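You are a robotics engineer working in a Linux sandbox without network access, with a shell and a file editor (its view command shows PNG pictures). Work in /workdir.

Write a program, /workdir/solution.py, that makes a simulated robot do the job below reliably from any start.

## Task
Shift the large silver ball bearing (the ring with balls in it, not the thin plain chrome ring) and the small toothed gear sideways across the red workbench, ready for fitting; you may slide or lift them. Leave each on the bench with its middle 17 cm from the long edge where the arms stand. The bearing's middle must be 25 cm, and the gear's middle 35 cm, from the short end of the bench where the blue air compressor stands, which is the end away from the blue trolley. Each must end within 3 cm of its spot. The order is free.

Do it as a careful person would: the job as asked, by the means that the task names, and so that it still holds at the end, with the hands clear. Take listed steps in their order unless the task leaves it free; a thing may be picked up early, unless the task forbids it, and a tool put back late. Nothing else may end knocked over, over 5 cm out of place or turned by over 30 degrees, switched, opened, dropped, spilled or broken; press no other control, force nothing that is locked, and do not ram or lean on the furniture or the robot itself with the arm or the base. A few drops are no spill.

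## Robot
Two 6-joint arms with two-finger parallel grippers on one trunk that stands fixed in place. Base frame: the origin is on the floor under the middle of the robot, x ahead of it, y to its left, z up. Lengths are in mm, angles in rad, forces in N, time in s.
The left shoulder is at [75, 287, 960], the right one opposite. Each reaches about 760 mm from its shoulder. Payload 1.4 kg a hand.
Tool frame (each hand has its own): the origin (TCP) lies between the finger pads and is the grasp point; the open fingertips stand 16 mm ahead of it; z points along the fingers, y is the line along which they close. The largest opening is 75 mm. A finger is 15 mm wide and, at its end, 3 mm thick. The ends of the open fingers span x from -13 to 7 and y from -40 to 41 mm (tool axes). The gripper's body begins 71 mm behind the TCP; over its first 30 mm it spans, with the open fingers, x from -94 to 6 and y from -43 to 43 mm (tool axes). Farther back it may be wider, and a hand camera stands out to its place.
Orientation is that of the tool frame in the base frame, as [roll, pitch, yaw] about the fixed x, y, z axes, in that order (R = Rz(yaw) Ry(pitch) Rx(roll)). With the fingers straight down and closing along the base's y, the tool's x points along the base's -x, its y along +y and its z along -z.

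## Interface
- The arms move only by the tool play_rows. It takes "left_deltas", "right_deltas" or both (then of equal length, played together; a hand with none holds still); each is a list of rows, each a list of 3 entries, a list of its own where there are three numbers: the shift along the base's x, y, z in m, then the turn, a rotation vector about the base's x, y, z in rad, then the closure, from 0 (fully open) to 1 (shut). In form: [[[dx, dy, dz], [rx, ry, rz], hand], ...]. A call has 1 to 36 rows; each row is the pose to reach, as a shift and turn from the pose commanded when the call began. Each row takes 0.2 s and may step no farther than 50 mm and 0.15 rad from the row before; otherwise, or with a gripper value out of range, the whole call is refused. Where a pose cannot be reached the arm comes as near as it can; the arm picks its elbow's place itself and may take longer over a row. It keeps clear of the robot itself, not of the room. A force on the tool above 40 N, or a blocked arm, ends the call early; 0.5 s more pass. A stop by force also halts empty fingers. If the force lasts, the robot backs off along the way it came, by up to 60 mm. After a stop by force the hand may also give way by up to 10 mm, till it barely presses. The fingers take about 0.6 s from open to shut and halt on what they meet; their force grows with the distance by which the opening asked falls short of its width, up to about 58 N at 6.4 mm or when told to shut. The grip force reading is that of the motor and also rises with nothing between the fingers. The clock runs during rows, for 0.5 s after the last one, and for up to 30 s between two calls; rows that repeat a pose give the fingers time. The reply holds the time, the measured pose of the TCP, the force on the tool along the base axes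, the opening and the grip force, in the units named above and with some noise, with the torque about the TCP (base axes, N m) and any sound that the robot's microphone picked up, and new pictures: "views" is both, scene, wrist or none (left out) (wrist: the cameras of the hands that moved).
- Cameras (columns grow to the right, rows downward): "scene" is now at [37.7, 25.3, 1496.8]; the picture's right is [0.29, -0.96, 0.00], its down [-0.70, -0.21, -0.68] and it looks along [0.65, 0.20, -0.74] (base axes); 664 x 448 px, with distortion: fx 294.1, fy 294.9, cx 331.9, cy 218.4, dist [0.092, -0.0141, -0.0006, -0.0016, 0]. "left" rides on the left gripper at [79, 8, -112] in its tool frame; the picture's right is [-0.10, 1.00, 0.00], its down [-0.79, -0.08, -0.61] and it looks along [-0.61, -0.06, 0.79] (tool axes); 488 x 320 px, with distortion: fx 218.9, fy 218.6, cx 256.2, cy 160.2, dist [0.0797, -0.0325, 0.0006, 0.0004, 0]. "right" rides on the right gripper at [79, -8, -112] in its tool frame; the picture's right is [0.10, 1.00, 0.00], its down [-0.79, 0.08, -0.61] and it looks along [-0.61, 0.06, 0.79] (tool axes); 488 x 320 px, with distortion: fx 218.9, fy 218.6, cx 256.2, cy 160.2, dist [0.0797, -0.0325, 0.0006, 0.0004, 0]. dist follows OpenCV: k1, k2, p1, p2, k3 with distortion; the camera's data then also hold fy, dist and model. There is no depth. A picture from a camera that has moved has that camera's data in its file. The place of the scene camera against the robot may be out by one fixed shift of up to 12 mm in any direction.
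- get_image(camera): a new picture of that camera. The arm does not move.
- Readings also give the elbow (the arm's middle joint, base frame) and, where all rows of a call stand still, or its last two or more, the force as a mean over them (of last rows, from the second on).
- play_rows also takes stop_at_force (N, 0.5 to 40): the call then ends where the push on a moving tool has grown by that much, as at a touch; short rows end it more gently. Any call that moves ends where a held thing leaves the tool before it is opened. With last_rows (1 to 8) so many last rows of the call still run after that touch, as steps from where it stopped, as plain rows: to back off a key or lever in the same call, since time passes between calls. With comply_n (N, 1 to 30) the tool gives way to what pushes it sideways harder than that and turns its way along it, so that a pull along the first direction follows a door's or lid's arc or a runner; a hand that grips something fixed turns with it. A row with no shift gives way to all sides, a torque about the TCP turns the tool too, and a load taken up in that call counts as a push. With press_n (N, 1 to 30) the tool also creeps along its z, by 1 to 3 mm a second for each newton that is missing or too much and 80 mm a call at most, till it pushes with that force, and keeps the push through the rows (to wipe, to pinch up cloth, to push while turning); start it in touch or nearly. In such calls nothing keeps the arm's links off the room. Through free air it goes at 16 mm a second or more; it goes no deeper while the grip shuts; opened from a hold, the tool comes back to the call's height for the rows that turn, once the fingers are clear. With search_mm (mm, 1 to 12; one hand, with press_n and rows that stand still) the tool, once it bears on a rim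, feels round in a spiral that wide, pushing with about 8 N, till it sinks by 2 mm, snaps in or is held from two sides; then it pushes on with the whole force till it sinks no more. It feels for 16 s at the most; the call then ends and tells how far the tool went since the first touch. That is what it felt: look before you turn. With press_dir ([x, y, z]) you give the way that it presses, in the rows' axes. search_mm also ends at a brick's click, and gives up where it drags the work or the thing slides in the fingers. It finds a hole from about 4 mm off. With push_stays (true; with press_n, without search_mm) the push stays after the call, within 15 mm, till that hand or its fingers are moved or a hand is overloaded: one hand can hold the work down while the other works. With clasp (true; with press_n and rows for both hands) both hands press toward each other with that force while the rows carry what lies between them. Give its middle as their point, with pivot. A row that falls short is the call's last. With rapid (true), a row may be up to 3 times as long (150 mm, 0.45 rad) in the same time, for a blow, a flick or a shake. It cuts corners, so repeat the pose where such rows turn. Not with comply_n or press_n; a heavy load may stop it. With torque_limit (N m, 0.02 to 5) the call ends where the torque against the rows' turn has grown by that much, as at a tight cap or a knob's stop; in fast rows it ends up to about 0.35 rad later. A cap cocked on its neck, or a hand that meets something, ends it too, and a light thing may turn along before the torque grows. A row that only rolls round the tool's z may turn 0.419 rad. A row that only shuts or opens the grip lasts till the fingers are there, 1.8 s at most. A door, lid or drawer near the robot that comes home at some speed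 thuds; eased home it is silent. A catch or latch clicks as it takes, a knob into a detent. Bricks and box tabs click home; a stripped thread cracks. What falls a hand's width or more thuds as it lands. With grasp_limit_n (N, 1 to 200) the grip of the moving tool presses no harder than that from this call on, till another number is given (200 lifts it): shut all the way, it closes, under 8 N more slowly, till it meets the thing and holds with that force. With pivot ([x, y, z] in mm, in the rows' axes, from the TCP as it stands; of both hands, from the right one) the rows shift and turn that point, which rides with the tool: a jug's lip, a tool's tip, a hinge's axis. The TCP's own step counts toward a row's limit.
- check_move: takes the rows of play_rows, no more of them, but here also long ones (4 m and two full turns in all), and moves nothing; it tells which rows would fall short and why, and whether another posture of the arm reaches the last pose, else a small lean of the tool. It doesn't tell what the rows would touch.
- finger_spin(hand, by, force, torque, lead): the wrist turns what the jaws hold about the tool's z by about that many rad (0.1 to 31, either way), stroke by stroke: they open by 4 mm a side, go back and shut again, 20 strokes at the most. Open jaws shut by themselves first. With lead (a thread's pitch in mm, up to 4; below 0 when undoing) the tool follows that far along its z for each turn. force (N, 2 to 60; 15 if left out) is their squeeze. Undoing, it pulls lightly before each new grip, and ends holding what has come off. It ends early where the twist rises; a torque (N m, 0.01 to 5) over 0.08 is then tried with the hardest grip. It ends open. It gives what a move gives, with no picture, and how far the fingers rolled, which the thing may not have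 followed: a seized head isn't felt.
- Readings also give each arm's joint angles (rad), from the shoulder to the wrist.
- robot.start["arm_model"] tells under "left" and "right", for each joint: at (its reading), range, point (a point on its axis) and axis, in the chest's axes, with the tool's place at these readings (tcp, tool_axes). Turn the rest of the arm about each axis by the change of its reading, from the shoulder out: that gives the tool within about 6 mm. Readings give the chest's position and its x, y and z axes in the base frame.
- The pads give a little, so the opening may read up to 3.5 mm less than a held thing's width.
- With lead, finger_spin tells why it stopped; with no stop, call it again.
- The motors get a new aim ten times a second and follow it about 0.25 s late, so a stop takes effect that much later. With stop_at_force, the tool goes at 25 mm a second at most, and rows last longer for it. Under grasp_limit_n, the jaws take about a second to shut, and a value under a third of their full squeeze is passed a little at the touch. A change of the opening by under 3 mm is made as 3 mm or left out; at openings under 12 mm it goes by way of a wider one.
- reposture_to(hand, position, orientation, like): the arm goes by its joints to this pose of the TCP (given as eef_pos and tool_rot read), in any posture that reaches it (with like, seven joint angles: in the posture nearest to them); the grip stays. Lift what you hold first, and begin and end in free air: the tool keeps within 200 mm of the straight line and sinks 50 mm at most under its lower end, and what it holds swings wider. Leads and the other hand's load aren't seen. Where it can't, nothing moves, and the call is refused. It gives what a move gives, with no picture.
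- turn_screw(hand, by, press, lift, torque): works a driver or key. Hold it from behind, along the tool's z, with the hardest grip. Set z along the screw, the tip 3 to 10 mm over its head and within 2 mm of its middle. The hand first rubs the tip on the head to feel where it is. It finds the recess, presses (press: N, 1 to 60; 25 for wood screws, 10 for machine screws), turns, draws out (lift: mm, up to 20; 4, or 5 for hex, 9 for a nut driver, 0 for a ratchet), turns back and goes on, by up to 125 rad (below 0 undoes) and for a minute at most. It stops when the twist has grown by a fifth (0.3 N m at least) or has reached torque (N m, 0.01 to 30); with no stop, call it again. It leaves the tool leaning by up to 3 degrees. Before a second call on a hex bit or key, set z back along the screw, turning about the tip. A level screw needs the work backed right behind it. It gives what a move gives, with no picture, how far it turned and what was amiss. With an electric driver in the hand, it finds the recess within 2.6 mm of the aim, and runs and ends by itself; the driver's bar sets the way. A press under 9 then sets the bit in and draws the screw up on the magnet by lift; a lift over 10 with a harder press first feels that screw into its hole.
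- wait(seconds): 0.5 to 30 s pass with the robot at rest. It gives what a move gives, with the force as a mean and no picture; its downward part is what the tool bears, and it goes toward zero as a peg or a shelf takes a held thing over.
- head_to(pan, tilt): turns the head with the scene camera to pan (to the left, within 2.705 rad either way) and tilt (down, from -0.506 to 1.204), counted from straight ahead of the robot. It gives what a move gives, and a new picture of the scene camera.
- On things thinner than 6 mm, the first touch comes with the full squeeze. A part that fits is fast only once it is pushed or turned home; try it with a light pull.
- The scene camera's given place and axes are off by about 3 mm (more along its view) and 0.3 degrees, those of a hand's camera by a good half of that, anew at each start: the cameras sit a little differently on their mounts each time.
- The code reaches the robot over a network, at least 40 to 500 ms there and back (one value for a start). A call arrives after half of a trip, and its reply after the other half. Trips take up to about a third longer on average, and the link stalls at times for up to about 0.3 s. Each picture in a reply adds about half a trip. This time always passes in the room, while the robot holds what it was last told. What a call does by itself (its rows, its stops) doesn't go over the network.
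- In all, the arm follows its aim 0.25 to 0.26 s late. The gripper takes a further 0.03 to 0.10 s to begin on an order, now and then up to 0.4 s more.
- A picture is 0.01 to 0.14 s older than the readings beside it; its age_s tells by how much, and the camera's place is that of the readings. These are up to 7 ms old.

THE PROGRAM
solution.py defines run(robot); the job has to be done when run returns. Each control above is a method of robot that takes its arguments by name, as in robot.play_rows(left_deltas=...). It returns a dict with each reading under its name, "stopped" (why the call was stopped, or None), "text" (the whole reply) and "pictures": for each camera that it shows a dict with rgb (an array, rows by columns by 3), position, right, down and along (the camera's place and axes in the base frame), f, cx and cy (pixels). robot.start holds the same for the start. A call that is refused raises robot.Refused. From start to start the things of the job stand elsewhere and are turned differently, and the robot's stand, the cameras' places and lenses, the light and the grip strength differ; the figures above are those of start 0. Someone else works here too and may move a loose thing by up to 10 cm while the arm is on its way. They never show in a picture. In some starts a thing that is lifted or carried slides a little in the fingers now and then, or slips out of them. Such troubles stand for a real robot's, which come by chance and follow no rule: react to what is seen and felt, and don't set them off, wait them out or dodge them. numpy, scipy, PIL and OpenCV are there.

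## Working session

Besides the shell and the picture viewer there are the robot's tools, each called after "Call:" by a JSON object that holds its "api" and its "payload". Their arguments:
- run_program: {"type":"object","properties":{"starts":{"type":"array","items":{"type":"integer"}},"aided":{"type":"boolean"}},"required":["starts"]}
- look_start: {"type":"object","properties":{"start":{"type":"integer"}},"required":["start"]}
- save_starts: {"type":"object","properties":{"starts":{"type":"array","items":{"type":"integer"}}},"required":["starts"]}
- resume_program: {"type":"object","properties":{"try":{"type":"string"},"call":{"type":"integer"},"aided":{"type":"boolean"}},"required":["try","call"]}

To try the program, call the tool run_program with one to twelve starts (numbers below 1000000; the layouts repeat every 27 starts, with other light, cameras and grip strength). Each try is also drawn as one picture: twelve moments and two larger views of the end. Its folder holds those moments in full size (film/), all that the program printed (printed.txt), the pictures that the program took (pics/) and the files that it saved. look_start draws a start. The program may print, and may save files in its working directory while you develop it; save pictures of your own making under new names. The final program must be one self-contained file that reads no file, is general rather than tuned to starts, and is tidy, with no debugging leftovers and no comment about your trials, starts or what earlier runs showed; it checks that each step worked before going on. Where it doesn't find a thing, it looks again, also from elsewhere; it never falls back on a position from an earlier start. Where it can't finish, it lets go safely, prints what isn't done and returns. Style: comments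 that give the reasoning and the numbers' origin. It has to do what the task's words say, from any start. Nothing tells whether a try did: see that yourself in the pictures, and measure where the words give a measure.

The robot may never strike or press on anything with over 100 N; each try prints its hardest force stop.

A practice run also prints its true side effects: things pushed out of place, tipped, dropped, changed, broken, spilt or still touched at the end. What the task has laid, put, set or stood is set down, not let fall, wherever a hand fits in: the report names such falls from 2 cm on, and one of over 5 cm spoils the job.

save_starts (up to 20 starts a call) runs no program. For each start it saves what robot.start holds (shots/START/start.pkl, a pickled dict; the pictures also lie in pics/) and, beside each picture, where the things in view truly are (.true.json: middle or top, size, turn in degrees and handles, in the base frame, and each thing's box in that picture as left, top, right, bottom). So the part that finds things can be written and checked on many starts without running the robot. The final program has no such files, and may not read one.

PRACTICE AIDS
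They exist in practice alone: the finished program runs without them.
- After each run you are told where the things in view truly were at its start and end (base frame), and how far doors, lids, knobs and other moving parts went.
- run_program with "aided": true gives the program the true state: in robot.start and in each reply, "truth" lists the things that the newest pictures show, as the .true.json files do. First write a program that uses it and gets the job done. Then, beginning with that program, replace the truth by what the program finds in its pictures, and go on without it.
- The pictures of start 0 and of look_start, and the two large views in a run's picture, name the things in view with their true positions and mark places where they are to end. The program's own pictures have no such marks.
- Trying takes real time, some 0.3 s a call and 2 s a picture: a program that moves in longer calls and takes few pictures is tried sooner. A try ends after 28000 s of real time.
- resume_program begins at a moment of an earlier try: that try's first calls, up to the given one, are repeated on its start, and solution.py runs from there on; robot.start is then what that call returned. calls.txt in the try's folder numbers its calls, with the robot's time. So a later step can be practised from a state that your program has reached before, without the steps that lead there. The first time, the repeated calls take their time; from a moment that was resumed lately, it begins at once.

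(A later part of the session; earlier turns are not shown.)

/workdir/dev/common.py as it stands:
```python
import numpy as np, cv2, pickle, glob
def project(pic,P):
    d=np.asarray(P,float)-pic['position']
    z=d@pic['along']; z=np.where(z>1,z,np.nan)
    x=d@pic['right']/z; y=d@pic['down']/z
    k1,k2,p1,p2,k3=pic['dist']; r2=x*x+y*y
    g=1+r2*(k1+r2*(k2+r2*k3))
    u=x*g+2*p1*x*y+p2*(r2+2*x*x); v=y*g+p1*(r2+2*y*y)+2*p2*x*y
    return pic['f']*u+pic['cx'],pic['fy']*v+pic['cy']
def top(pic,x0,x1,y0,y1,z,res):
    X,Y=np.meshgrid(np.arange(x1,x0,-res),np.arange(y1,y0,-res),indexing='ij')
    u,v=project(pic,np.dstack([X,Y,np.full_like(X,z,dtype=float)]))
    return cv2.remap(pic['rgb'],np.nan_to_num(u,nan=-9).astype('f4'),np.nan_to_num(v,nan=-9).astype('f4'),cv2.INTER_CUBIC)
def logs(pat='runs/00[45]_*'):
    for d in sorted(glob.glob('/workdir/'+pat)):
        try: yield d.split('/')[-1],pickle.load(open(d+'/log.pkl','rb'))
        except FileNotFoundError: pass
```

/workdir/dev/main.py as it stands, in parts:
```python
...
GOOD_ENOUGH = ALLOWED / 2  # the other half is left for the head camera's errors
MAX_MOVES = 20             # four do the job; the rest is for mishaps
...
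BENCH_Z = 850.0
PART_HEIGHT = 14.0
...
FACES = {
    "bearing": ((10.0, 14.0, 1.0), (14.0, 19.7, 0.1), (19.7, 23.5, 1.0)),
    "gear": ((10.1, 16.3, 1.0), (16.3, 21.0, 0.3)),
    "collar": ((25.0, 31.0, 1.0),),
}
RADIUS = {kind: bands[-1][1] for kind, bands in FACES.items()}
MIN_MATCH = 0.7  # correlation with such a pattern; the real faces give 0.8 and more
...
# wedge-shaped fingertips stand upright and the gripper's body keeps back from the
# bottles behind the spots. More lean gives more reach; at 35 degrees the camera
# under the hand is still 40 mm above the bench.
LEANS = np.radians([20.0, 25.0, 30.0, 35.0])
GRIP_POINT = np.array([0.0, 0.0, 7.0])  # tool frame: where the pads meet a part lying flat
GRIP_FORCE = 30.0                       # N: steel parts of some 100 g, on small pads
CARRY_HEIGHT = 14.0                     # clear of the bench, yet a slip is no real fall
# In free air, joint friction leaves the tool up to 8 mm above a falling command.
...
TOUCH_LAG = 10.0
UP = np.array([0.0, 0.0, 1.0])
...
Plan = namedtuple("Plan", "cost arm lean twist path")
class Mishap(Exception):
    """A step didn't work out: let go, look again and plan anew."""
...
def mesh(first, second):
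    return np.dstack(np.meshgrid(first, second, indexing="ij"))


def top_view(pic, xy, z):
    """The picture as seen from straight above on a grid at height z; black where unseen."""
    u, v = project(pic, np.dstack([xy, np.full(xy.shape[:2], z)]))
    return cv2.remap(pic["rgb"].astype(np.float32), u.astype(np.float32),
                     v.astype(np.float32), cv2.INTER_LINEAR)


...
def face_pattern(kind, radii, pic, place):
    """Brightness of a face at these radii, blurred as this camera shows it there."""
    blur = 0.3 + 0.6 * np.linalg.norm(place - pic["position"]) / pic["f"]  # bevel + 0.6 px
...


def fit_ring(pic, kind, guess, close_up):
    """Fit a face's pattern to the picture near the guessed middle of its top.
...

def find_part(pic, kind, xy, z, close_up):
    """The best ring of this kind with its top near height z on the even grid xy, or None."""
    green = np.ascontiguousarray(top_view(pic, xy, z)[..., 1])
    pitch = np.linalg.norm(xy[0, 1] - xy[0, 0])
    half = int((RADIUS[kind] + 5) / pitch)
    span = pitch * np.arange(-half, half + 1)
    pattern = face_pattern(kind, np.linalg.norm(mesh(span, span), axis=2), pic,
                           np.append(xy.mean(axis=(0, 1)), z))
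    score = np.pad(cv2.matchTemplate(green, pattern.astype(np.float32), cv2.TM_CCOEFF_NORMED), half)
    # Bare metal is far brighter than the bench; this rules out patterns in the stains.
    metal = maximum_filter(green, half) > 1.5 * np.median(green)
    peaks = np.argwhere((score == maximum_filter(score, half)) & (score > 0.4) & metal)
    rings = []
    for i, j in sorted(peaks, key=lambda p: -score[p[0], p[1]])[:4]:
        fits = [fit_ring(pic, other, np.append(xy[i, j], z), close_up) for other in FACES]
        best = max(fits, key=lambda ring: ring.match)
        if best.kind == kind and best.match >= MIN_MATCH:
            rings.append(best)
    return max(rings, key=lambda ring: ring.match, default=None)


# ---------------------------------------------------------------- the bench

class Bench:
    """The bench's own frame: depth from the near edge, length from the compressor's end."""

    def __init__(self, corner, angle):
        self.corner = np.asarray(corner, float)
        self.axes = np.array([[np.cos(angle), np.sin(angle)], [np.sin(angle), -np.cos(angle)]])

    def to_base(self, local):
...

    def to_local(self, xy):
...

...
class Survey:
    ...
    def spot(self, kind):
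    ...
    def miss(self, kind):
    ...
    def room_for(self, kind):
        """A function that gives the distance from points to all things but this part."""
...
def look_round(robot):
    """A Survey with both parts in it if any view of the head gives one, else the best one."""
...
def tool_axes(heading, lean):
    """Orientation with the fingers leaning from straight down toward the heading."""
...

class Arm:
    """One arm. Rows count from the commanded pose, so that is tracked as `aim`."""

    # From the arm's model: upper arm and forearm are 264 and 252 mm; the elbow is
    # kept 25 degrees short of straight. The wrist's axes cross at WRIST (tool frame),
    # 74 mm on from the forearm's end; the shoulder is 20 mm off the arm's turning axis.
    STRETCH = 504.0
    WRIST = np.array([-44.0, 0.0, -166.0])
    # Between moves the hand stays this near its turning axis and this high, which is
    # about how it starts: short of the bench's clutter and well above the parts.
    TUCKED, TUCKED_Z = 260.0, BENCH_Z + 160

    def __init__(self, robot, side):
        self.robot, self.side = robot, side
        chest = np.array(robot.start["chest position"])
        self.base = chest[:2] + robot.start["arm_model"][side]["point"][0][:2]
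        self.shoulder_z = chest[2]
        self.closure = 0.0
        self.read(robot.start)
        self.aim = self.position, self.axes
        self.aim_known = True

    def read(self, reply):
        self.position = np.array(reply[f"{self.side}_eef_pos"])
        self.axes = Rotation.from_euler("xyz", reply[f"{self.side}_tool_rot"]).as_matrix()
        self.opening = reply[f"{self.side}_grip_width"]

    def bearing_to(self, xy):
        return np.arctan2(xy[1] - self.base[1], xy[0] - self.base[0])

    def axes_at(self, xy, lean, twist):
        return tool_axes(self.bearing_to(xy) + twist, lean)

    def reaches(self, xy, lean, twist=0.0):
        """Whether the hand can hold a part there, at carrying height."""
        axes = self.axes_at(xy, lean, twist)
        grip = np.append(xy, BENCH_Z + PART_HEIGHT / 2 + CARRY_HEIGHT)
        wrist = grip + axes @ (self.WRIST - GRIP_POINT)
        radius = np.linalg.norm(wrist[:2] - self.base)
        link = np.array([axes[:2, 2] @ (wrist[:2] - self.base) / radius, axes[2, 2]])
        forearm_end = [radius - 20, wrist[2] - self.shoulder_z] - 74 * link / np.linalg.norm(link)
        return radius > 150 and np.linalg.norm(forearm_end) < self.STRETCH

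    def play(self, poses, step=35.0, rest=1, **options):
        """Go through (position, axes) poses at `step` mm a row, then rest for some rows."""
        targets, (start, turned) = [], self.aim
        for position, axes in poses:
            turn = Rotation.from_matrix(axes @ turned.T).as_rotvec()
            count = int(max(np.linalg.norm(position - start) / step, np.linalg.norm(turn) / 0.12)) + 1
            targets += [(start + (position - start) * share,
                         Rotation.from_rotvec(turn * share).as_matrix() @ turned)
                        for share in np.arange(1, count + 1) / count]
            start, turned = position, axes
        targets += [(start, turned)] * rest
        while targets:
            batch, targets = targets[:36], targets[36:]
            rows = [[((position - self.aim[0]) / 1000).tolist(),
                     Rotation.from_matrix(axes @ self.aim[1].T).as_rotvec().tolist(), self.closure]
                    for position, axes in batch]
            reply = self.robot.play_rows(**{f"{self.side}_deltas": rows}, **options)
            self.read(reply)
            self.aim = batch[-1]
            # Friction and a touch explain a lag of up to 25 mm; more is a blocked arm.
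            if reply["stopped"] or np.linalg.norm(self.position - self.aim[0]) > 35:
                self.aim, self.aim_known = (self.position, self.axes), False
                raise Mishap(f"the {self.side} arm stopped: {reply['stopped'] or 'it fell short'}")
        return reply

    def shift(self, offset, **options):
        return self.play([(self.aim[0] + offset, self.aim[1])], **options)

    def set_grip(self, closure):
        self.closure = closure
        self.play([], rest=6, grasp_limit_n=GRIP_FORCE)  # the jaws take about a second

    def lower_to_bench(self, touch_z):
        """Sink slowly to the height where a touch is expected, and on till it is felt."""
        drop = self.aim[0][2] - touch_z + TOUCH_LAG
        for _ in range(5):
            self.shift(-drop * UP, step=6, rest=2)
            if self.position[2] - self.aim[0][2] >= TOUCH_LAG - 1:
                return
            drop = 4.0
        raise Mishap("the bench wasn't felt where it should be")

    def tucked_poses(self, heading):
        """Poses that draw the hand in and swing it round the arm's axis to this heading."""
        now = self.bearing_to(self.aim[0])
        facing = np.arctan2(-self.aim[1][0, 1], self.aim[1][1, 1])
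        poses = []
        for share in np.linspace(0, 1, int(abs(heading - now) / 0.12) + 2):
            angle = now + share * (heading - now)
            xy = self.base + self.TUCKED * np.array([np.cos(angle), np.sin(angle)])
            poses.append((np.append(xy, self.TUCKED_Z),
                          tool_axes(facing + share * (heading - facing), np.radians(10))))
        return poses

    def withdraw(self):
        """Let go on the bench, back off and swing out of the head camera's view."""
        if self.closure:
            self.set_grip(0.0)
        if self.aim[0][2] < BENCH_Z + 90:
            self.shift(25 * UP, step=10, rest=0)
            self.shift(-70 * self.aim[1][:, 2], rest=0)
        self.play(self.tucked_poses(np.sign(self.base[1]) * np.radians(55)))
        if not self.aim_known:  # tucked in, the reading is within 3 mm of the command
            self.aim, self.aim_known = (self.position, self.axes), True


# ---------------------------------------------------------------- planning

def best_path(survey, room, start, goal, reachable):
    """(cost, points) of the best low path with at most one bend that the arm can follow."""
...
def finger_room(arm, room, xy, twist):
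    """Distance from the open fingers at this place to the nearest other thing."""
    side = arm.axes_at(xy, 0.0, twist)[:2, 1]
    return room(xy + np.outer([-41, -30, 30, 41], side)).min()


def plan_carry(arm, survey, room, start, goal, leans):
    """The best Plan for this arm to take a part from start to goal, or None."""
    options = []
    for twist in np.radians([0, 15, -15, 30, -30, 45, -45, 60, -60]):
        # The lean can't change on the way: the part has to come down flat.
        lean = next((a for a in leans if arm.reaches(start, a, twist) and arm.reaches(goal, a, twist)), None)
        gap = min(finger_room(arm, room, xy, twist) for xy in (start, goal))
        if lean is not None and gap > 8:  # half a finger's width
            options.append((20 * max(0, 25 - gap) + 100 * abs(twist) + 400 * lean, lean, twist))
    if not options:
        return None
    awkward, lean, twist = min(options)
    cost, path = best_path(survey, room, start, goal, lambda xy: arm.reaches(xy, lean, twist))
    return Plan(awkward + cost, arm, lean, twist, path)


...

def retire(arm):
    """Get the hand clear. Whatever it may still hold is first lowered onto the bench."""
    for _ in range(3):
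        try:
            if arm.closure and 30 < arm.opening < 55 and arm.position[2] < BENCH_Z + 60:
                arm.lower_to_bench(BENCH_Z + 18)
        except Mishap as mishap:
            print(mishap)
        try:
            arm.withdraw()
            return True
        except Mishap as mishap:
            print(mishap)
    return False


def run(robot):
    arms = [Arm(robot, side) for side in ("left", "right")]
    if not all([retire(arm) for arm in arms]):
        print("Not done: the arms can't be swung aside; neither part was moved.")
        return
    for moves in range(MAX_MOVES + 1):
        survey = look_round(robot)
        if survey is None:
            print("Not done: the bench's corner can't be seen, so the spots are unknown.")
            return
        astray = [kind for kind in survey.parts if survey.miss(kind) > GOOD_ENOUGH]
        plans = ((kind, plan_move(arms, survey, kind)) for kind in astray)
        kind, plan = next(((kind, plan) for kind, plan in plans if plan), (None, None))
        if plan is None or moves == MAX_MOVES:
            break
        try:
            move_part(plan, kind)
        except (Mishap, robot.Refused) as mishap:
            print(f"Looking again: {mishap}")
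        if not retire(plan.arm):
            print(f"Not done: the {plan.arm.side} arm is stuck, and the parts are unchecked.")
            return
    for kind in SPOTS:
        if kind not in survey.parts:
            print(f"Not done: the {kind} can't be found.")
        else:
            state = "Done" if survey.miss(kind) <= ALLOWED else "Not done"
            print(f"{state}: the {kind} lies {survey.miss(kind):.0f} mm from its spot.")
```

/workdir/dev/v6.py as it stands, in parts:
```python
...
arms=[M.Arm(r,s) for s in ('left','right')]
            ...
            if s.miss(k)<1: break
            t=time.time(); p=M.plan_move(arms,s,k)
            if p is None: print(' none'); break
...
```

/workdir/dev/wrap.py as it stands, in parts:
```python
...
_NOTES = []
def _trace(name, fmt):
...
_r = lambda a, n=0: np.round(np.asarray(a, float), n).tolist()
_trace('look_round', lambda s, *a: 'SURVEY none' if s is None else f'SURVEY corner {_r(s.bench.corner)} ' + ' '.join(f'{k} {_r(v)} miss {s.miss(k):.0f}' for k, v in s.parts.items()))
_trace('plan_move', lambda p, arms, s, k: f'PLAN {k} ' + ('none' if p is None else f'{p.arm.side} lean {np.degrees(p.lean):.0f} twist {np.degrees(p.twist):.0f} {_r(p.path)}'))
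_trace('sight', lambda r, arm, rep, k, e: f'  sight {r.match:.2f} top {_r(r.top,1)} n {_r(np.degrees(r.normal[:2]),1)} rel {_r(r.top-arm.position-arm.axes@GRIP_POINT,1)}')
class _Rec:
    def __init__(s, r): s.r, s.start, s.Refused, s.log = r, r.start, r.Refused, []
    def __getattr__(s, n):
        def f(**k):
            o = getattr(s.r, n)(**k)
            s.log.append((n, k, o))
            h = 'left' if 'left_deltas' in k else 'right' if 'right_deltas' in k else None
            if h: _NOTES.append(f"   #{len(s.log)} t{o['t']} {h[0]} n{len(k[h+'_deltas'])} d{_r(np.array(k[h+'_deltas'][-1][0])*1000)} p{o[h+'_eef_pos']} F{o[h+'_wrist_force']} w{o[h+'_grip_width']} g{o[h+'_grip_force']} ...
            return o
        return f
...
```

```bash
cd /workdir/runs; head -12 006_start0/notes.txt; echo; grep -n "" 006_start11/notes.txt | sed -n '5,32p;52,75p' | cut -c1-150; cd ../dev; cat > v7.py <<'E'
import pickle,sys,numpy as np,cv2
ims=[]
for a in sys.argv[1:]:
    d,ns=a.split(':')
    st,L=pickle.load(open(f'../runs/{d}/rec.pkl','rb'))
    for n in ns.split(','):
        for c,p in L[int(n)-1][2]['pictures'].items():
            im=cv2.resize(p['rgb'],(488,320)); cv2.putText(im,f'{d} #{n} {c}',(4,314),0,.5,(255,255,0)); ims.append(im)
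while len(ims)%3: ims.append(ims[0]*0)
cv2.imwrite('../m.png',np.vstack([np.hstack(ims[i:i+3]) for i in range(0,len(ims),3)])[...,::-1])
E
python3 v7.py 006_start0:3,4,5
```

```text
   #1 t4.3 l n18 d[-49.0, 422.0, -11.0] p[210.1, 515.1, 1010.8] F[1.3, 0.1, -0.2] w75.0 g0.1  
   #2 t7.4 r n12 d[-52.0, -51.0, -8.0] p[210.9, -512.5, 1010.1] F[2.8, -1.1, 1.5] w75.0 g0.1  
SURVEY corner [280.0, 497.0] bearing [444.0, -140.0] miss 387 gear [524.0, -252.0] miss 406
PLAN bearing left lean 30 twist 0 [[444.0, -140.0], [447.0, 54.0], [450.0, 247.0]]
   #4 t15.9 l n26 d[203.0, -616.0, -65.0] p[412.7, -102.0, 948.0] F[-5.0, 6.2, -2.5] w75.0 g0.1  
   #6 t22.3 l n26 d[-203.0, 616.0, 65.0] p[209.8, 515.3, 1009.8] F[0.8, 1.3, 1.9] w75.0 g0.1  
SURVEY corner [280.0, 498.0] bearing [444.0, -140.0] miss 387 gear [524.0, -252.0] miss 406
PLAN bearing left lean 30 twist 0 [[444.0, -140.0], [447.0, 54.0], [450.0, 247.0]]
   #8 t30.4 l n26 d[203.0, -616.0, -65.0] p[412.1, -100.8, 949.2] F[-5.5, 6.1, -2.6] w75.0 g0.0  
   #10 t37.0 l n26 d[-203.0, 616.0, 65.0] p[210.0, 515.1, 1009.9] F[1.2, 2.4, 0.5] w75.0 g0.0  
SURVEY corner [280.0, 498.0] bearing [444.0, -140.0] miss 387 gear [524.0, -252.0] miss 406
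PLAN bearing left lean 30 twist 0 [[444.0, -140.0], [447.0, 54.0], [450.0, 248.0]]

5:   #4 t13.3 r n13 d[234.0, 179.0, -58.0] p[438.5, -334.0, 952.1] F[-5.0, -0.3, -0.6] w75.0 g0.1  
6:  sight 0.91 top [475.7, -353.7, 861.5] n [2.6, 2.0] rel [34.8, -19.5, -84.0]
7:   #5 t14.9 r n4 d[31.0, -19.0, -63.0] p[470.3, -349.6, 890.3] F[-4.3, 0.0, 0.0] w75.0 g0.1  
8:  sight 0.91 top [477.5, -352.8, 862.0] n [2.3, 1.8] rel [5.2, -2.7, -21.6]
9:   #6 t16.0 r n1 d[5.0, -3.0, 0.0] p[477.7, -353.6, 890.4] F[-7.5, 1.3, -0.7] w75.0 g0.1  
10:   #7 t18.3 r n8 d[0.0, 0.0, -34.0] p[480.6, -354.1, 865.0] F[1.5, 1.4, 4.5] w75.0 g0.0  
11:  sight 0.89 top [478.9, -351.7, 861.2] n [1.9, 1.7] rel [-3.8, 2.9, 2.9]
12:   #9 t21.7 r n6 d[0.0, 0.0, 0.0] p[481.8, -355.1, 865.0] F[0.0, 0.1, 3.7] w46.2 g26.5  
13:   #10 t23.4 r n5 d[0.0, 0.0, 30.0] p[474.1, -354.2, 874.6] F[-0.8, 1.3, -3.4] w46.2 g25.7  
14:   #11 t25.1 r n5 d[-2.0, 78.0, 3.0] p[474.9, -278.9, 880.4] F[3.3, 0.5, -1.8] w46.2 g26.7  
15:   #12 t26.7 r n5 d[0.0, 73.0, -1.0] p[474.4, -206.4, 886.0] F[-3.9, -1.6, -1.8] w46.2 g26.0  
16:   #13 t28.4 r n5 d[0.0, 73.0, -4.0] p[475.6, -134.2, 882.1] F[-2.2, -1.3, -0.8] w46.2 g26.9  
17:   #14 t30.0 r n5 d[0.0, 73.0, -2.0] p[477.3, -60.7, 879.7] F[-6.3, -4.6, -1.8] w45.5 g26.7  
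18:   #15 t32.1 r n7 d[0.0, 0.0, -26.0] p[479.3, -58.9, 868.1] F[4.5, 3.1, 6.6] w45.5 g26.4  
19:   #16 t34.6 r n6 d[0.0, 0.0, 0.0] p[479.8, -59.7, 868.6] F[0.9, 0.6, 0.3] w74.5 g0.0  
20:   #17 t35.9 r n3 d[0.0, 0.0, 25.0] p[476.7, -60.4, 873.9] F[-0.8, -1.2, -2.2] w74.5 g0.0  
21:   #18 t37.0 r n2 d[-19.0, -9.0, 67.0] p[458.8, -70.0, 940.6] F[1.7, 0.6, -1.3] w74.5 g0.0  
22:   #19 t41.8 r n21 d[-250.0, -445.0, 63.0] p[208.0, -511.3, 1009.1] F[-3.0, 3.8, -3.6] w74.5 g0.1  
23:SURVEY corner [386.0, 410.0] bearing [472.0, -52.0] miss 228 gear [620.0, -367.0] miss 431
24:PLAN bearing left lean 25 twist 0 [[472.0, -52.0], [514.0, 54.0], [557.0, 160.0]]
25:   #21 t49.5 l n23 d[232.0, -538.0, -61.0] p[437.9, -24.7, 953.0] F[-4.9, 3.6, -1.9] w75.0 g0.0  
26:  sight 0.95 top [475.1, -62.2, 862.2] n [1.9, 2.0] rel [34.9, -35.6, -84.5]
27:   #22 t51.3 l n5 d[32.0, -35.0, -59.0] p[470.9, -60.2, 894.4] F[-6.4, 5.4, -0.7] w75.0 g0.0  
28:  sight 0.95 top [474.1, -62.8, 862.7] n [2.0, 2.3] rel [1.1, -0.5, -25.3]
29:   #23 t52.4 l n1 d[1.0, -1.0, 0.0] p[473.9, -61.1, 894.4] F[-10.2, 8.2, -1.5] w75.0 g0.0  
30:   #24 t54.6 l n8 d[0.0, 0.0, -33.0] p[474.6, -61.2, 869.1] F[3.5, -3.3, 5.2] w75.0 g0.0  
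31:  sight 0.88 top [475.0, -63.0, 862.7] n [1.6, 2.4] rel [-1.8, 0.4, -0.0]
32:   #26 t58.1 l n6 d[0.0, 0.0, 0.0] p[475.3, -63.1, 869.0] F[1.6, -2.4, 4.1] w46.2 g27.1  
52:  sight 0.91 top [624.8, -380.4, 861.9] n [1.4, 2.1] rel [12.7, -0.0, 2.6]
53:   #44 t92.6 r n6 d[0.0, 0.0, 43.0] p[612.6, -380.4, 898.8] F[2.4, -0.4, 1.7] w74.5 g0.1  
54:  sight 0.92 top [622.3, -381.4, 863.1] n [2.1, 2.1] rel [6.9, -0.5, -29.3]
55:   #45 t93.7 r n1 d[7.0, -1.0, 0.0] p[614.1, -380.9, 899.9] F[0.5, 0.7, 1.1] w74.5 g0.1  
56:   #46 t96.1 r n9 d[0.0, 0.0, -39.0] p[608.2, -380.3, 865.9] F[-1.6, 1.5, 4.0] w74.3 g0.1  
57:  sight 0.91 top [625.3, -380.5, 861.5] n [1.1, 2.2] rel [14.4, 0.2, 2.1]
58:   #48 t98.2 r n5 d[0.0, 0.0, 38.0] p[616.2, -381.5, 902.2] F[1.4, 0.5, 2.0] w74.5 g0.0  
59:  sight 0.92 top [621.5, -381.1, 861.7] n [2.3, 2.1] rel [2.4, 0.9, -34.1]
60:   #49 t99.4 r n1 d[3.0, 1.0, 0.0] p[614.1, -380.6, 898.5] F[-6.2, 1.8, 0.9] w74.5 g0.1  
61:   #50 t101.8 r n9 d[0.0, 0.0, -40.0] p[611.0, -380.9, 865.7] F[4.5, -0.4, 5.1] w74.3 g0.0  
62:  sight 0.91 top [625.7, -379.9, 861.4] n [1.2, 1.2] rel [12.1, 1.4, 2.1]
63:   #52 t103.8 r n5 d[0.0, 0.0, 40.0] p[617.0, -381.5, 903.2] F[-1.5, -0.3, 0.1] w74.5 g0.1  
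64:   #53 t104.8 r n3 d[0.0, 0.0, 25.0] p[617.0, -381.5, 903.2] F[-0.7, 0.1, 2.0] w74.5 g0.1  
65:   #54 t105.8 r n2 d[-27.0, 5.0, 64.0] p[587.1, -376.6, 951.7] F[-4.1, 0.2, -2.5] w74.5 g0.1  
66:   #55 t111.4 r n24 d[-385.0, -135.0, 26.0] p[200.6, -509.1, 982.6] F[-0.9, 2.7, -1.0] w74.5 g0.0  
67:SURVEY corner [386.0, 410.0] bearing [551.0, 159.0] miss 6 gear [620.0, -367.0] miss 431
68:PLAN gear right lean 25 twist 0 [[620.0, -367.0], [588.0, -339.0], [517.0, 1.0]]
69:   #57 t118.1 r n17 d[370.0, 151.0, -61.0] p[570.7, -361.7, 924.7] F[-6.1, 0.2, -1.3] w74.5 g0.0  
70:  sight 0.94 top [623.5, -380.8, 860.2] n [1.9, 1.1] rel [49.9, -18.7, -58.2]
71:   #58 t120.0 r n5 d[41.0, -19.0, -61.0] p[614.4, -375.6, 866.8] F[-8.7, 1.7, -0.8] w74.5 g0.1  
72:  sight 0.91 top [624.8, -380.4, 862.2] n [1.3, 1.6] rel [7.6, -4.4, 1.8]
73:   #59 t121.2 r n1 d[8.0, -4.0, 0.0] p[622.8, -380.5, 866.9] F[7.5, -0.1, 0.9] w74.5 g0.0  
74:   #60 t123.4 r n8 d[0.0, 0.0, -32.0] p[622.5, -380.6, 864.2] F[3.6, 1.4, 11.1] w74.3 g0.0  
75:   #61 t124.7 r n3 d[0.0, 0.0, -4.0] p[622.5, -380.6, 864.0] F[2.6, 0.5, 12.6] w74.3 g0.1  
```

View /workdir/m.png

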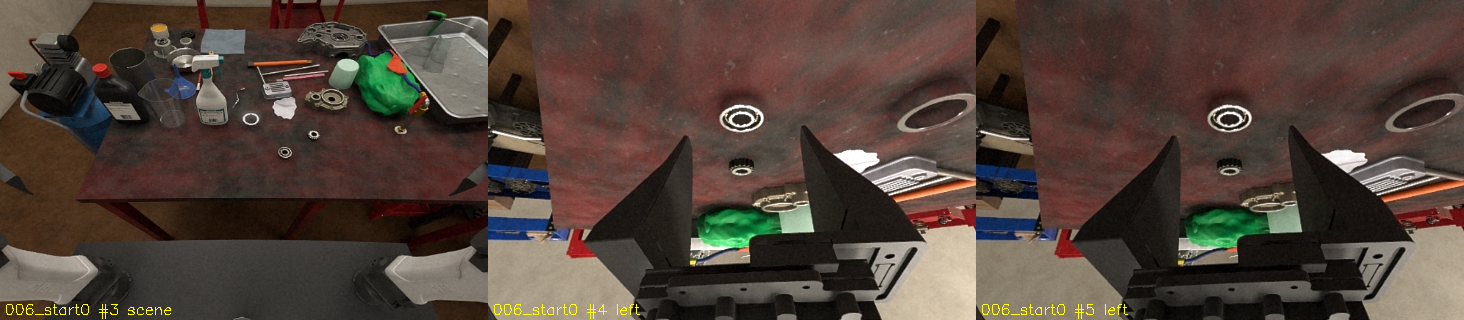

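```bash
cd /workdir/dev; python3 - <<'E'
import pickle,numpy as np, main as M
st,L=pickle.load(open('../runs/006_start0/rec.pkl','rb'))
pic=L[3][2]['pictures']['left']
span=np.arange(-100.,101.)
print(M.find_part(pic,'bearing',np.array([444,-140.])+M.mesh(span,span),864,True))
st,L=pickle.load(open('../runs/006_start11/rec.pkl','rb'))
std=set(L[0][2].keys())
for i in range(35,56):
    n,k,o=L[i]
    if n!='play_rows': continue
    q=o['right_joint angles']; g=np.radians(193.7)-q[3]
    print(i+1,q,round(np.sqrt(264**2+252.3**2-2*264*252.3*np.cos(g))),{a:b for a,b in o.items() if a not in std and 'mean' not in a and 'allow' not in a})
print(set(k for n,_,o in L for k in o))
E
```

```text
None
36 [-0.958, -0.038, 0.0, 1.728, 1.278, 1.573, 0.0] 380 {}
37 [-0.958, -0.038, 0.0, 1.728, 1.278, 1.573, 0.0] 380 {}
39 [-0.122, 0.805, 0.0, 0.824, 1.072, 1.567, -0.007] 494 {}
40 [-0.134, 1.197, 0.0, 0.284, 1.234, 1.578, -0.024] 516 {}
41 [-0.14, 1.114, 0.0, 0.518, 1.122, 1.578, -0.03] 511 {}
42 [-0.14, 1.054, 0.0, 0.705, 0.981, 1.578, -0.03] 502 {}
44 [-0.14, 1.138, 0.0, 0.41, 1.185, 1.578, -0.03] 514 {}
45 [-0.14, 1.171, 0.0, 0.339, 1.22, 1.578, -0.03] 516 {'right hand out of reach, approached as far as the arm can': "row 1 (row 1: the arm can't take that pose from this posture; short by 5.0 mm and 0.0 rad)"}
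46 [-0.141, 1.075, 0.0, 0.661, 1.018, 1.578, -0.031] 505 {}
48 [-0.141, 1.166, 0.0, 0.34, 1.211, 1.578, -0.031] 516 {}
49 [-0.14, 1.169, 0.0, 0.347, 1.215, 1.578, -0.031] 516 {}
50 [-0.141, 1.093, 0.0, 0.627, 1.03, 1.58, -0.031] 507 {}
52 [-0.141, 1.18, 0.0, 0.311, 1.225, 1.58, -0.031] 516 {}
53 [-0.141, 1.18, 0.0, 0.311, 1.225, 1.58, -0.031] 516 {'right hand out of reach, approached as far as the arm can': "row 1 (row 1: the arm can't take that pose from this posture; short by 9.0 mm and 0.0 rad)"}
54 [-0.14, 1.07, 0.0, 0.319, 1.361, 1.58, -0.03] 516 {}
55 [-0.977, -0.068, 0.0, 1.866, 1.173, 1.567, -0.017] 355 {}
{'right_joint angles', 'left_mean force', 'left_wrist_force', 'left hand out of reach, approached as far as the arm can', 'left_eef_pos', 'text', 'chest position', 'pictures', 'head pan, tilt', 'right_wrist_force', 'left_ft_torque', "left joints allow a turn about the tool's z of", 'left_tool_rot', 'taken', 'right_tool_rot', 'right_grip_force', 'right_elbow', 't', 'right hand out of reach, approached as far as the arm can', 'right_grip_width', 'left_elbow', 'right_ft_torque', "right joints allow a turn about the tool's z of", 'left_grip_width', 'chest axes', 'left_grip_force', 'stopped', 'left_joint angles', 'right_eef_pos', 'right_mean force'}
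```

```bash
cd /workdir/dev; python3 - <<'E'
import pickle,numpy as np, main as M, cv2
st,L=pickle.load(open('../runs/006_start0/rec.pkl','rb'))
pic=L[3][2]['pictures']['left']
span=np.arange(-70.,71.)
xy=np.array([444,-140.])+M.mesh(span,span)
f=M.fit_ring
def g(*a):
    r=f(*a); print(r.kind,np.round(a[2]),round(r.match,2),np.round(r.top,1),np.round(np.degrees(r.normal[:2]),1)); return r
M.fit_ring=g
for z in (864,858,852,846):
    print(z,M.find_part(pic,'bearing',xy,z,True) is not None)
v=M.top_view(pic,xy,864).astype('u1')
cv2.imwrite('../m.png',np.hstack([cv2.resize(v,(560,560),interpolation=cv2.INTER_CUBIC),cv2.resize(pic['rgb'][78:158,214:294],(560,560),interpolation=cv2.INTER_NEAREST)])[...,::-1])
E
```

```text
864 False
858 False
852 False
846 False
```

View /workdir/m.png

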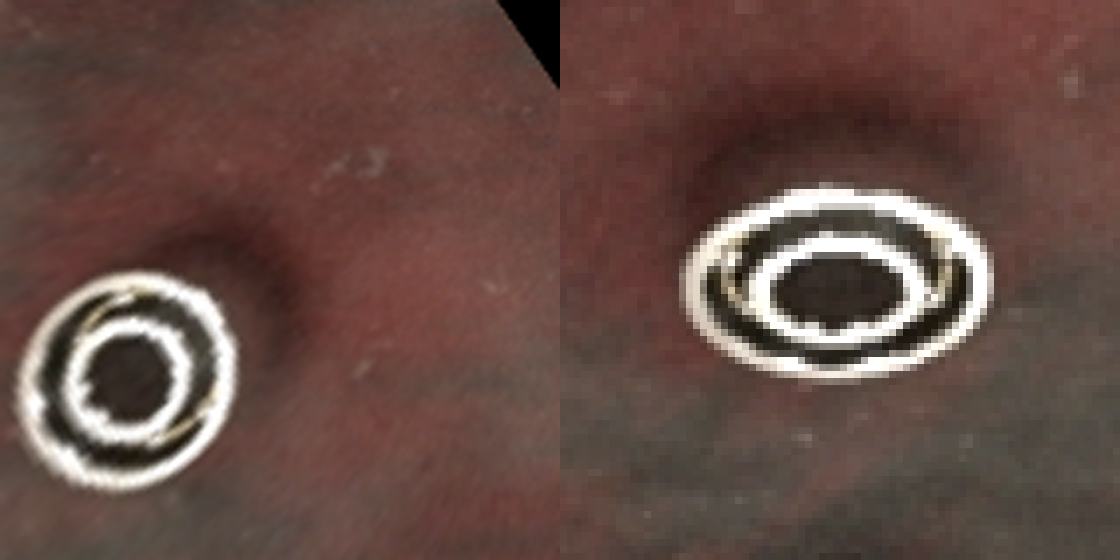

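```bash
cd /workdir/dev; python3 - <<'E'
s=open('main.py').read()
def rep(a,b,new,incl=False):
    global s
    i=s.index(a); j=s.index(b,i)
    s=s[:i]+new+s[j:]
rep('def find_part(','# ---------------------------------------------------------------- the bench','''def find_part(pic, kind, xy, z, close_up):
    """The best Ring of this kind with its top near height z on the even grid xy, or None."""
    green = np.ascontiguousarray(top_view(pic, xy, z)[..., 1])
    pitch, eye = np.linalg.norm(xy[0, 1] - xy[0, 0]), pic["position"]
    middle = np.append(xy.mean(axis=(0, 1)), z)
    # A hand's camera may look 6 degrees off, which changes sizes on the bench by a quarter.
    sizes = 1.06 ** np.arange(-4, 5) if close_up else np.ones(1)
    scores = []
    for size in sizes:
        half = int(size * (RADIUS[kind] + 5) / pitch)
        span = np.arange(-half, half + 1) * pitch / size
        pattern = face_pattern(kind, np.linalg.norm(mesh(span, span), axis=2), pic, middle)
        scores.append(cv2.matchTemplate(np.pad(green, half, "edge"), pattern.astype(np.float32),
                                        cv2.TM_CCOEFF_NORMED))
    score, size = np.max(scores, axis=0), sizes[np.argmax(scores, axis=0)]
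    # Bare metal is far brighter than the bench; this rules out patterns in the stains.
    width = int(1.5 * RADIUS[kind] / pitch)
    metal = maximum_filter(green, width) > 1.4 * np.median(green)
    peaks = np.argwhere((score == maximum_filter(score, width)) & (score > 0.35) & metal)
    rings = []
    for i, j in sorted(peaks, key=lambda p: -score[p[0], p[1]])[:4]:
        guess = eye + (np.append(xy[i, j], z) - eye) / size[i, j]
        ring = fit_ring(pic, kind, guess, close_up)
        rivals = (fit_ring(pic, other, ring.top, False) for other in FACES if other != kind)
        if ring.match >= MIN_MATCH and all(rival.match < ring.match for rival in rivals):
            rings.append(ring)
    return max(rings, key=lambda ring: ring.match, default=None)


''')
rep('class Arm:','# ---------------------------------------------------------------- planning','''class Arm:
    """One arm. Rows count from the commanded pose, so that is tracked as `aim`.

    The hand truly lies some degrees from its reading. `skew` is that turn in the tool's
    frame, as far as the hand's camera has shown it: true axes = read axes @ skew.
    """

    # From the arm's model: upper arm and forearm stretch to 516 mm, of which 24 are kept
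    # for the head camera's and the arm's errors. The wrist's axes cross at WRIST (tool
    # frame), 74 mm on from the forearm's end; the shoulder is 20 mm off the turning axis.
    STRETCH = 492.0
    WRIST = np.array([-44.0, 0.0, -166.0])
    # Between moves the hand stays this near its turning axis and this high, which is
    # about how it starts: short of the bench's clutter and well above the parts.
    TUCKED, TUCKED_Z = 260.0, BENCH_Z + 160

    def __init__(self, robot, side):
        self.robot, self.side = robot, side
        chest = np.array(robot.start["chest position"])
        self.base = chest[:2] + robot.start["arm_model"][side]["point"][0][:2]
        self.shoulder_z = chest[2]
        self.closure, self.skew = 0.0, np.eye(3)
        self.read(robot.start)
        self.aim = self.position, self.axes

    def read(self, reply):
        self.position = np.array(reply[f"{self.side}_eef_pos"])
        self.axes = Rotation.from_euler("xyz", reply[f"{self.side}_tool_rot"]).as_matrix()
        self.opening = reply[f"{self.side}_grip_width"]

    def heading_to(self, xy):
        return np.arctan2(xy[1] - self.base[1], xy[0] - self.base[0])

    def axes_at(self, xy, lean, twist):
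        """Orientation to command at this place, rolled so that both fingertips are level."""
        heading = self.heading_to(xy) + twist
        axes = tool_axes(heading, lean)
        roll = -(axes @ self.skew)[2, 1] * np.array([np.cos(heading), np.sin(heading), 0])
        return Rotation.from_rotvec(roll).as_matrix() @ axes

    def reaches(self, xy, lean, twist):
        """Whether the hand can stand over a part there."""
        axes = tool_axes(self.heading_to(xy) + twist, lean)
        grip = np.append(xy, BENCH_Z + PART_HEIGHT / 2 + LAST_LOOK)
        wrist = grip + axes @ (self.WRIST - GRIP_POINT)
        radius = np.linalg.norm(wrist[:2] - self.base)
        link = np.array([axes[:2, 2] @ (wrist[:2] - self.base) / radius, axes[2, 2]])
        forearm_end = [radius - 20, wrist[2] - self.shoulder_z] - 74 * link / np.linalg.norm(link)
        return radius > 150 and np.linalg.norm(forearm_end) < self.STRETCH

    def play(self, poses, step=35.0, rest=1, **options):
        """Go through (position, axes) poses at `step` mm a row, then rest for some rows."""
        targets, (start, turned) = [], self.aim
        for position, axes in poses:
            turn = Rotation.from_matrix(axes @ turned.T).as_rotvec()
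            count = int(max(np.linalg.norm(position - start) / step, np.linalg.norm(turn) / 0.12)) + 1
            targets += [(start + (position - start) * share,
                         Rotation.from_rotvec(turn * share).as_matrix() @ turned)
                        for share in np.arange(1, count + 1) / count]
            start, turned = position, axes
        targets += [(start, turned)] * rest
        while targets:
            batch, targets = targets[:36], targets[36:]
            rows = [[((position - self.aim[0]) / 1000).tolist(),
                     Rotation.from_matrix(axes @ self.aim[1].T).as_rotvec().tolist(), self.closure]
                    for position, axes in batch]
            reply = self.robot.play_rows(**{f"{self.side}_deltas": rows}, **options)
            self.read(reply)
            self.aim = batch[-1]
            # Friction and a touch explain a lag of up to 25 mm; more is a blocked arm.
            short = "out of reach" in reply["text"] or np.linalg.norm(self.position - self.aim[0]) > 35
            if reply["stopped"] or short:
                self.aim = self.position, self.axes
                raise Mishap(f"the {self.side} arm stopped: {reply['stopped'] or 'it fell short'}")

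    def shift(self, offset, **options):
        self.play([(self.aim[0] + offset, self.aim[1])], **options)

    def set_grip(self, closure):
        self.closure = closure
        self.play([], rest=6, grasp_limit_n=GRIP_FORCE)  # the jaws take about a second

    def lower_to_bench(self, touch_z):
        """Sink slowly to the height where a touch is expected, and on till it is felt."""
        drop = self.aim[0][2] - touch_z + TOUCH_LAG
        for _ in range(5):
            self.shift(-drop * UP, step=6, rest=2)
            if self.position[2] - self.aim[0][2] >= TOUCH_LAG - 1:
                return
            drop = 4.0
        raise Mishap("the bench wasn't felt where it should be")

    def sight(self, kind, expected):
        """The middle of the part's top as the hand's camera sees it, or None.

        That camera shares the hand's error of pose, so what it sees is the right thing
        to steer the fingers to. The part lies flat, so its normal also mends `skew`.
        """
        reply = self.robot.get_image(camera=self.side)
        pic, turn = dict(reply["pictures"][self.side]), self.axes @ self.skew @ self.axes.T
        pic["position"] = self.position + turn @ (pic["position"] - self.position)
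        for name in ("right", "down", "along"):
            pic[name] = turn @ pic[name]
        span = np.arange(-75.0, 76.0)
        ring = find_part(pic, kind, expected[:2] + mesh(span, span), expected[2], close_up=True)
        if ring is None:
            return None
        level = Rotation.from_rotvec(np.cross(ring.normal, UP)).as_matrix()
        skew = self.axes.T @ level @ self.axes @ self.skew
        if Rotation.from_matrix(skew).magnitude() > np.radians(12):
            return ring.top  # twice what the arm errs by: it is the part that isn't level
        self.skew = skew
        return self.position + level @ (ring.top - self.position)

    def tucked_poses(self, heading):
        """Poses that draw the hand in and swing it round the arm's axis to this heading."""
        now = self.heading_to(self.aim[0])
        facing = np.arctan2(-self.aim[1][0, 1], self.aim[1][1, 1])
        poses = []
        for share in np.linspace(0, 1, int(abs(heading - now) / 0.12) + 2):
            angle = now + share * (heading - now)
            xy = self.base + self.TUCKED * np.array([np.cos(angle), np.sin(angle)])
            poses.append((np.append(xy, self.TUCKED_Z),
                          tool_axes(facing + share * (heading - facing), np.radians(10))))
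        return poses

    def withdraw(self):
        """Open, back off along the fingers and swing out of the head camera's view."""
        if self.closure:
            self.set_grip(0.0)
        if self.aim[0][2] < BENCH_Z + 80:
            self.shift(-95 * self.aim[1][:, 2], step=15, rest=0)
        self.play(self.tucked_poses(np.sign(self.base[1]) * np.radians(55)))
        # Tucked in, the arm trails by 4 mm at most; more means a stop made `aim` wrong.
        if np.linalg.norm(self.position - self.aim[0]) > 5:
            self.aim = self.position, self.axes


''')
rep('def plan_carry(','def retire(','''def plan_carry(arm, survey, room, start, goal, leans, failed=()):
    """The best Plan for this arm to take a part from start to goal, or None."""
    options = []
    for twist in np.radians([0, 15, -15, 30, -30, 45, -45, 60, -60]):
        gap = min(finger_room(arm, room, xy, twist) for xy in (start, goal))
        for lean in leans if gap > 8 else ():  # half a finger's width
            # The lean can't change on the way: the part has to come down flat.
            if arm.reaches(start, lean, twist) and arm.reaches(goal, lean, twist):
                # What has failed here is tried from another side and with another lean.
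                repeats = sum((old.twist == twist) + (old.lean == lean) for old in failed if old.arm is arm)
                options.append((20 * max(0, 25 - gap) + 100 * abs(twist) + 400 * lean + 50 * repeats,
                                lean, twist))
    if not options:
        return None
    awkward, lean, twist = min(options)
    cost, path = best_path(survey, room, start, goal, lambda xy: arm.reaches(xy, lean, twist))
    return Plan(awkward + cost, arm, lean, twist, path)


def plan_move(arms, survey, kind, failed):
    """The next move of this part: to its spot, or else to where the other hand can take it."""
    start, goal, room = survey.parts[kind], survey.spot(kind), survey.room_for(kind)
    if room(goal) < RADIUS[kind] + 5:
        return None

    def direct(leans):
        plans = [plan_carry(arm, survey, room, start, goal, leans, failed) for arm in arms]
        return min(filter(None, plans), key=lambda plan: plan.cost, default=None)

    def relayed(onward_leans):
        best = (np.inf, None)
        # Both arms reach best near the robot's middle plane, not deep into the bench.
        middle = survey.bench.to_local(np.zeros(2))[1]
        places = survey.bench.to_base(mesh([80.0, 120.0, 160.0], middle + np.arange(-80.0, 81.0, 40)))
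        for place in places.reshape(-1, 2):
            if room(place) < 60 or np.linalg.norm(place - start) < 30:
                continue
            for giver, taker in (arms, arms[::-1]):
                second = plan_carry(taker, survey, room, place, goal, onward_leans)
                first = second and plan_carry(giver, survey, room, start, place, LEANS, failed)
                if first and first.cost + second.cost < best[0]:
                    best = (first.cost + second.cost, first)
        return best[1]

    # A steep lean spoils the hand camera's view, so a relay is preferred to it. But the
    # gentlest leans that reach the spot at all have to do.
    needed = min((lean for lean in LEANS for arm in arms if arm.reaches(goal, lean, 0.0)), default=0.0)
    gentle = LEANS[LEANS <= max(needed, LEANS[1])]
    return direct(gentle) or relayed(gentle) or direct(LEANS)


# ---------------------------------------------------------------- one move

def check_held(arm, kind):
    # The pads give by up to 3.5 mm, and may sit between the gear's teeth.
    if not -8 < arm.opening - 2 * RADIUS[kind] < 3:
        raise Mishap(f"the {kind} isn't in the fingers")


def pick_up(plan, kind, leeway):
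    """Close in on the part and grip it. Returns the middle of its top as last seen."""
    arm, start = plan.arm, plan.path[0]

    def grip_pose(top, above=0.0):
        """The pose with the pads at this part and the fingertips this far over the bench."""
        axes = arm.axes_at(start, plan.lean, plan.twist)
        true = axes @ arm.skew
        z = top[2] - PART_HEIGHT - (true @ FINGERTIP)[2] + above
        return np.append((top - true @ GRIP_POINT)[:2], z), axes

    def look(expected):
        top = arm.sight(kind, expected)
        if top is None or np.linalg.norm(top[:2] - start) > leeway:
            raise Mishap(f"the {kind} isn't where the head saw it")
        return top

    # From 90 mm back the camera sees all round the part.
    top = np.append(start, BENCH_Z + PART_HEIGHT)
    position, axes = grip_pose(top)
    arm.play(arm.tucked_poses(arm.heading_to(start))[1:] + [(position - 90 * axes[:, 2], axes)])
    top, lag = look(top), np.zeros(2)
    for _ in range(3):
        arm.play([grip_pose(top, LAST_LOOK)], step=20)
        top = look(top)
        position, axes = grip_pose(top)
        arm.play([(np.append(position[:2] - lag, arm.aim[0][2]), axes)], rest=0)
        arm.lower_to_bench(position[2])
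        # Down here the view may be too flat to tell; the jaws' opening will.
        seen = arm.sight(kind, top)
        top = top if seen is None else seen
        gap, side = grip_pose(top)[0] - arm.position, axes[:2, 1]
        # The pads are 15 mm wide and must span the part's middle; sideways the jaws
        # centre it. A hand half a part's height too high has come down on something.
        if abs(gap[:2] @ [side[1], -side[0]]) < 5 and abs(gap[:2] @ side) < 9 and gap[2] > -7:
            arm.set_grip(1.0)
            check_held(arm, kind)
            return top
        lag = (arm.position - arm.aim[0])[:2]
        arm.shift((LAST_LOOK + TOUCH_LAG) * UP, step=10, rest=0)
    raise Mishap(f"the fingers don't get round the {kind}")


def move_part(plan, kind, leeway):
    arm = plan.arm
    top = pick_up(plan, kind, leeway)
    touch_z = arm.position[2]
    # The same part, placed by the head and by the hand, ties the two frames together.
    head_to_hand = top[:2] - plan.path[0]

    def pose(xy, z):
        axes = arm.axes_at(xy, plan.lean, plan.twist)
        return np.append(xy + head_to_hand - (axes @ arm.skew @ GRIP_POINT)[:2], z), axes

    z = touch_z + CARRY_HEIGHT + 6  # rising, the arm trails its command by about 6 mm
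    arm.shift((z - arm.aim[0][2]) * UP, step=8)
    for start, end in zip(plan.path, plan.path[1:]):
        # Stages of 100 mm at most: check the grip and mend the height after each.
        for xy in np.linspace(start, end, int(np.linalg.norm(end - start) / 100) + 2)[1:]:
            check_held(arm, kind)
            z += np.clip(0.6 * (touch_z + CARRY_HEIGHT - arm.position[2]), -4, 4)
            arm.play([pose(xy, z)], step=20)
    check_held(arm, kind)
    arm.lower_to_bench(touch_z)
    check_held(arm, kind)
    arm.set_grip(0.0)


''')
rep('    for moves in range(MAX_MOVES + 1):','        if not retire(plan.arm):','''    failures = []
    for moves in range(MAX_MOVES + 1):
        survey = look_round(robot)
        if survey is None:
            print("Not done: the bench's corner can't be seen, so the spots are unknown.")
            return
        plan = None
        for kind, xy in survey.parts.items():
            failed = [old for old in failures if np.linalg.norm(old.path[0] - xy) < 10]
            if survey.miss(kind) > GOOD_ENOUGH:
                plan = plan_move(arms, survey, kind, failed)
            if plan:
                break
        if plan is None or moves == MAX_MOVES:
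            break
        try:
            # Head and hand agree on a place within 28 mm. Farther off, the part has been
            # moved and the plan is stale, unless the head has seen it stay put meanwhile.
            move_part(plan, kind, leeway=50.0 if failed else 28.0)
        except (Mishap, robot.Refused) as mishap:
            print(f"Looking again: {mishap}")
            failures.append(plan)
''')
s=s.replace('''More lean gives more reach; at 35 degrees the camera
# under the hand is still 40 mm above the bench.
LEANS = np.radians([20.0, 25.0, 30.0, 35.0])
''','''More lean gives more reach; at 40 degrees the camera
# under the hand is still some 30 mm above the bench.
LEANS = np.radians([20.0, 25.0, 30.0, 35.0, 40.0])
FINGERTIP = np.array([7.0, 0.0, 16.0])  # tool frame: the lowest corner of a leaning finger
''').replace('''CARRY_HEIGHT = 14.0 ''','''LAST_LOOK = 24.0                        # fingertips over the bench: they still clear a part
CARRY_HEIGHT = 14.0 ''')
s=s.replace('''    side = arm.axes_at(xy, 0.0, twist)[:2, 1]
''','''    side = tool_axes(arm.heading_to(xy) + twist, 0.0)[:2, 1]
''')
open('main.py','w').write(s)
w=open('wrap.py').read()
w=w.replace("lambda p, arms, s, k:","lambda p, arms, s, k, f:")
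i=w.index("_trace('sight'"); j=w.index('class _Rec')
w=w[:i]+'''_last = {}
_fp = find_part
def find_part(*a, **k):
    _last['r'] = _fp(*a, **k); return _last['r']
_sg = Arm.sight
def _sight(arm, k, e):
    t = _sg(arm, k, e); true = arm.axes @ arm.skew
    _NOTES.append('  sight NONE' if t is None else f"  sight {_last['r'].match:.2f} top {_r(t,1)} skew {_r(np.degrees(Rotation.from_matrix(arm.skew).as_rotvec()),1)} rel {_r(t-arm.position-true@GRIP_POINT,1)} tip {arm.position[2]+(true@FINGERTIP)[2]-t[2]+14:.1f}")
    return t
Arm.sight = _sight
'''+w[j:]
open('wrap.py','w').write(w)
E
sed -i 's/M.plan_move(arms,s,k)/M.plan_move(arms,s,k,[])/' v6.py; python3 v6.py | cut -c1-100 | head -40
python3 - <<'E'
import pickle,numpy as np, main as M,time
st,L=pickle.load(open('../runs/006_start0/rec.pkl','rb'))
class R:
    start=st
    def get_image(s,camera): return L[4][2]
a=M.Arm(R(),'left'); a.read(L[3][2]); print(L[4][2].keys())
for i in range(2):
    t=time.time(); print(a.sight('bearing',np.array([444,-140,864.])),np.degrees(M.Rotation.from_matrix(a.skew).as_rotvec()),time.time()-t)
print(a.sight('gear',np.array([444,-140,864.])))
E
cd ..; cat dev/main.py dev/wrap.py > solution.py
```

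```text
005_start1
  bearing right 20 0 [[480.0, -348.0], [459.0, -43.0], [459.0, -3.0]] 0.4s
  bearing left 20 0 [[459.0, -3.0], [465.0, 99.0], [470.0, 201.0]] 0.0s
  gear right 20 0 [[549.0, -178.0], [498.0, -163.0], [459.0, 37.0]] 0.3s
  gear left 20 0 [[459.0, 37.0], [464.0, 69.0], [470.0, 101.0]] 0.0s
005_start11
  bearing right 20 0 [[476.0, -337.0], [472.0, -168.0], [467.0, 1.0]] 0.2s
  bearing left 20 0 [[467.0, 1.0], [512.0, 81.0], [557.0, 160.0]] 0.0s
  gear right 30 0 [[620.0, -366.0], [588.0, -338.0], [507.0, -39.0]] 0.3s
  gear left 30 0 [[507.0, -39.0], [532.0, 11.0], [557.0, 60.0]] 0.0s
005_start16
  bearing right 20 0 [[303.0, -197.0], [358.0, -180.0], [399.0, -0.0]] 0.4s
  bearing left 20 0 [[399.0, -0.0], [424.0, 120.0], [449.0, 241.0]] 0.0s
  gear right 20 0 [[463.0, -251.0], [451.0, -106.0], [439.0, 39.0]] 0.4s
  gear left 20 0 [[439.0, 39.0], [444.0, 90.0], [449.0, 141.0]] 0.0s
005_start2
  bearing right 20 0 [[425.0, -262.0], [439.0, -112.0], [454.0, 39.0]] 0.4s
  bearing left 20 0 [[454.0, 39.0], [459.0, 141.0], [464.0, 243.0]] 0.0s
  gear right 20 0 [[466.0, -352.0], [460.0, -196.0], [454.0, -41.0]] 0.4s
  gear left 20 0 [[454.0, -41.0], [459.0, 51.0], [464.0, 143.0]] 0.0s
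005_start23
  bearing right 20 0 [[547.0, -177.0], [460.0, 1.0], [460.0, 1.0]] 0.3s
  bearing left 20 0 [[460.0, 1.0], [485.0, 100.0], [510.0, 199.0]] 0.0s
  gear right 20 0 [[481.0, -367.0], [471.0, -203.0], [460.0, -39.0]] 0.3s
  gear left 20 0 [[460.0, -39.0], [485.0, 30.0], [510.0, 99.0]] 0.0s
005_start3
  bearing right 20 0 [[509.0, -391.0], [490.0, -339.0], [469.0, 1.0]] 0.2s
  bearing left 20 0 [[469.0, 1.0], [514.0, 73.0], [559.0, 146.0]] 0.0s
  gear right 20 0 [[577.0, -344.0], [543.0, -191.0], [509.0, -39.0]] 0.2s
  gear left 30 0 [[509.0, -39.0], [534.0, 3.0], [559.0, 46.0]] 0.0s
005_start6
  bearing right 20 0 [[379.0, -246.0], [420.0, -218.0], [459.0, -38.0]] 0.3s
  bearing left 20 0 [[459.0, -38.0], [483.0, 60.0], [508.0, 157.0]] 0.0s
  gear right 20 0 [[454.0, -333.0], [457.0, -185.0], [459.0, -38.0]] 0.3s
  gear left 20 0 [[459.0, -38.0], [484.0, 10.0], [508.0, 57.0]] 0.0s
005_start8
  bearing right 20 0 [[486.0, -265.0], [448.0, 44.0], [448.0, 44.0]] 0.4s
  bearing left 20 0 [[448.0, 44.0], [452.0, 95.0], [457.0, 146.0]] 0.0s
  gear right 25 0 [[500.0, -359.0], [470.0, -294.0], [458.0, 46.0]] 0.0s
dict_keys(['stopped', 'text', 'taken', 'pictures'])
[ 452.68537342 -159.16326218  873.57857839] [ 0.88453018  3.22449873 -0.50583683] 0.049907684326171875
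[ 452.69608661 -159.18278416  873.5369694 ] [ 0.88607318  3.23687302 -0.50675725] 0.03178977966308594
None
```

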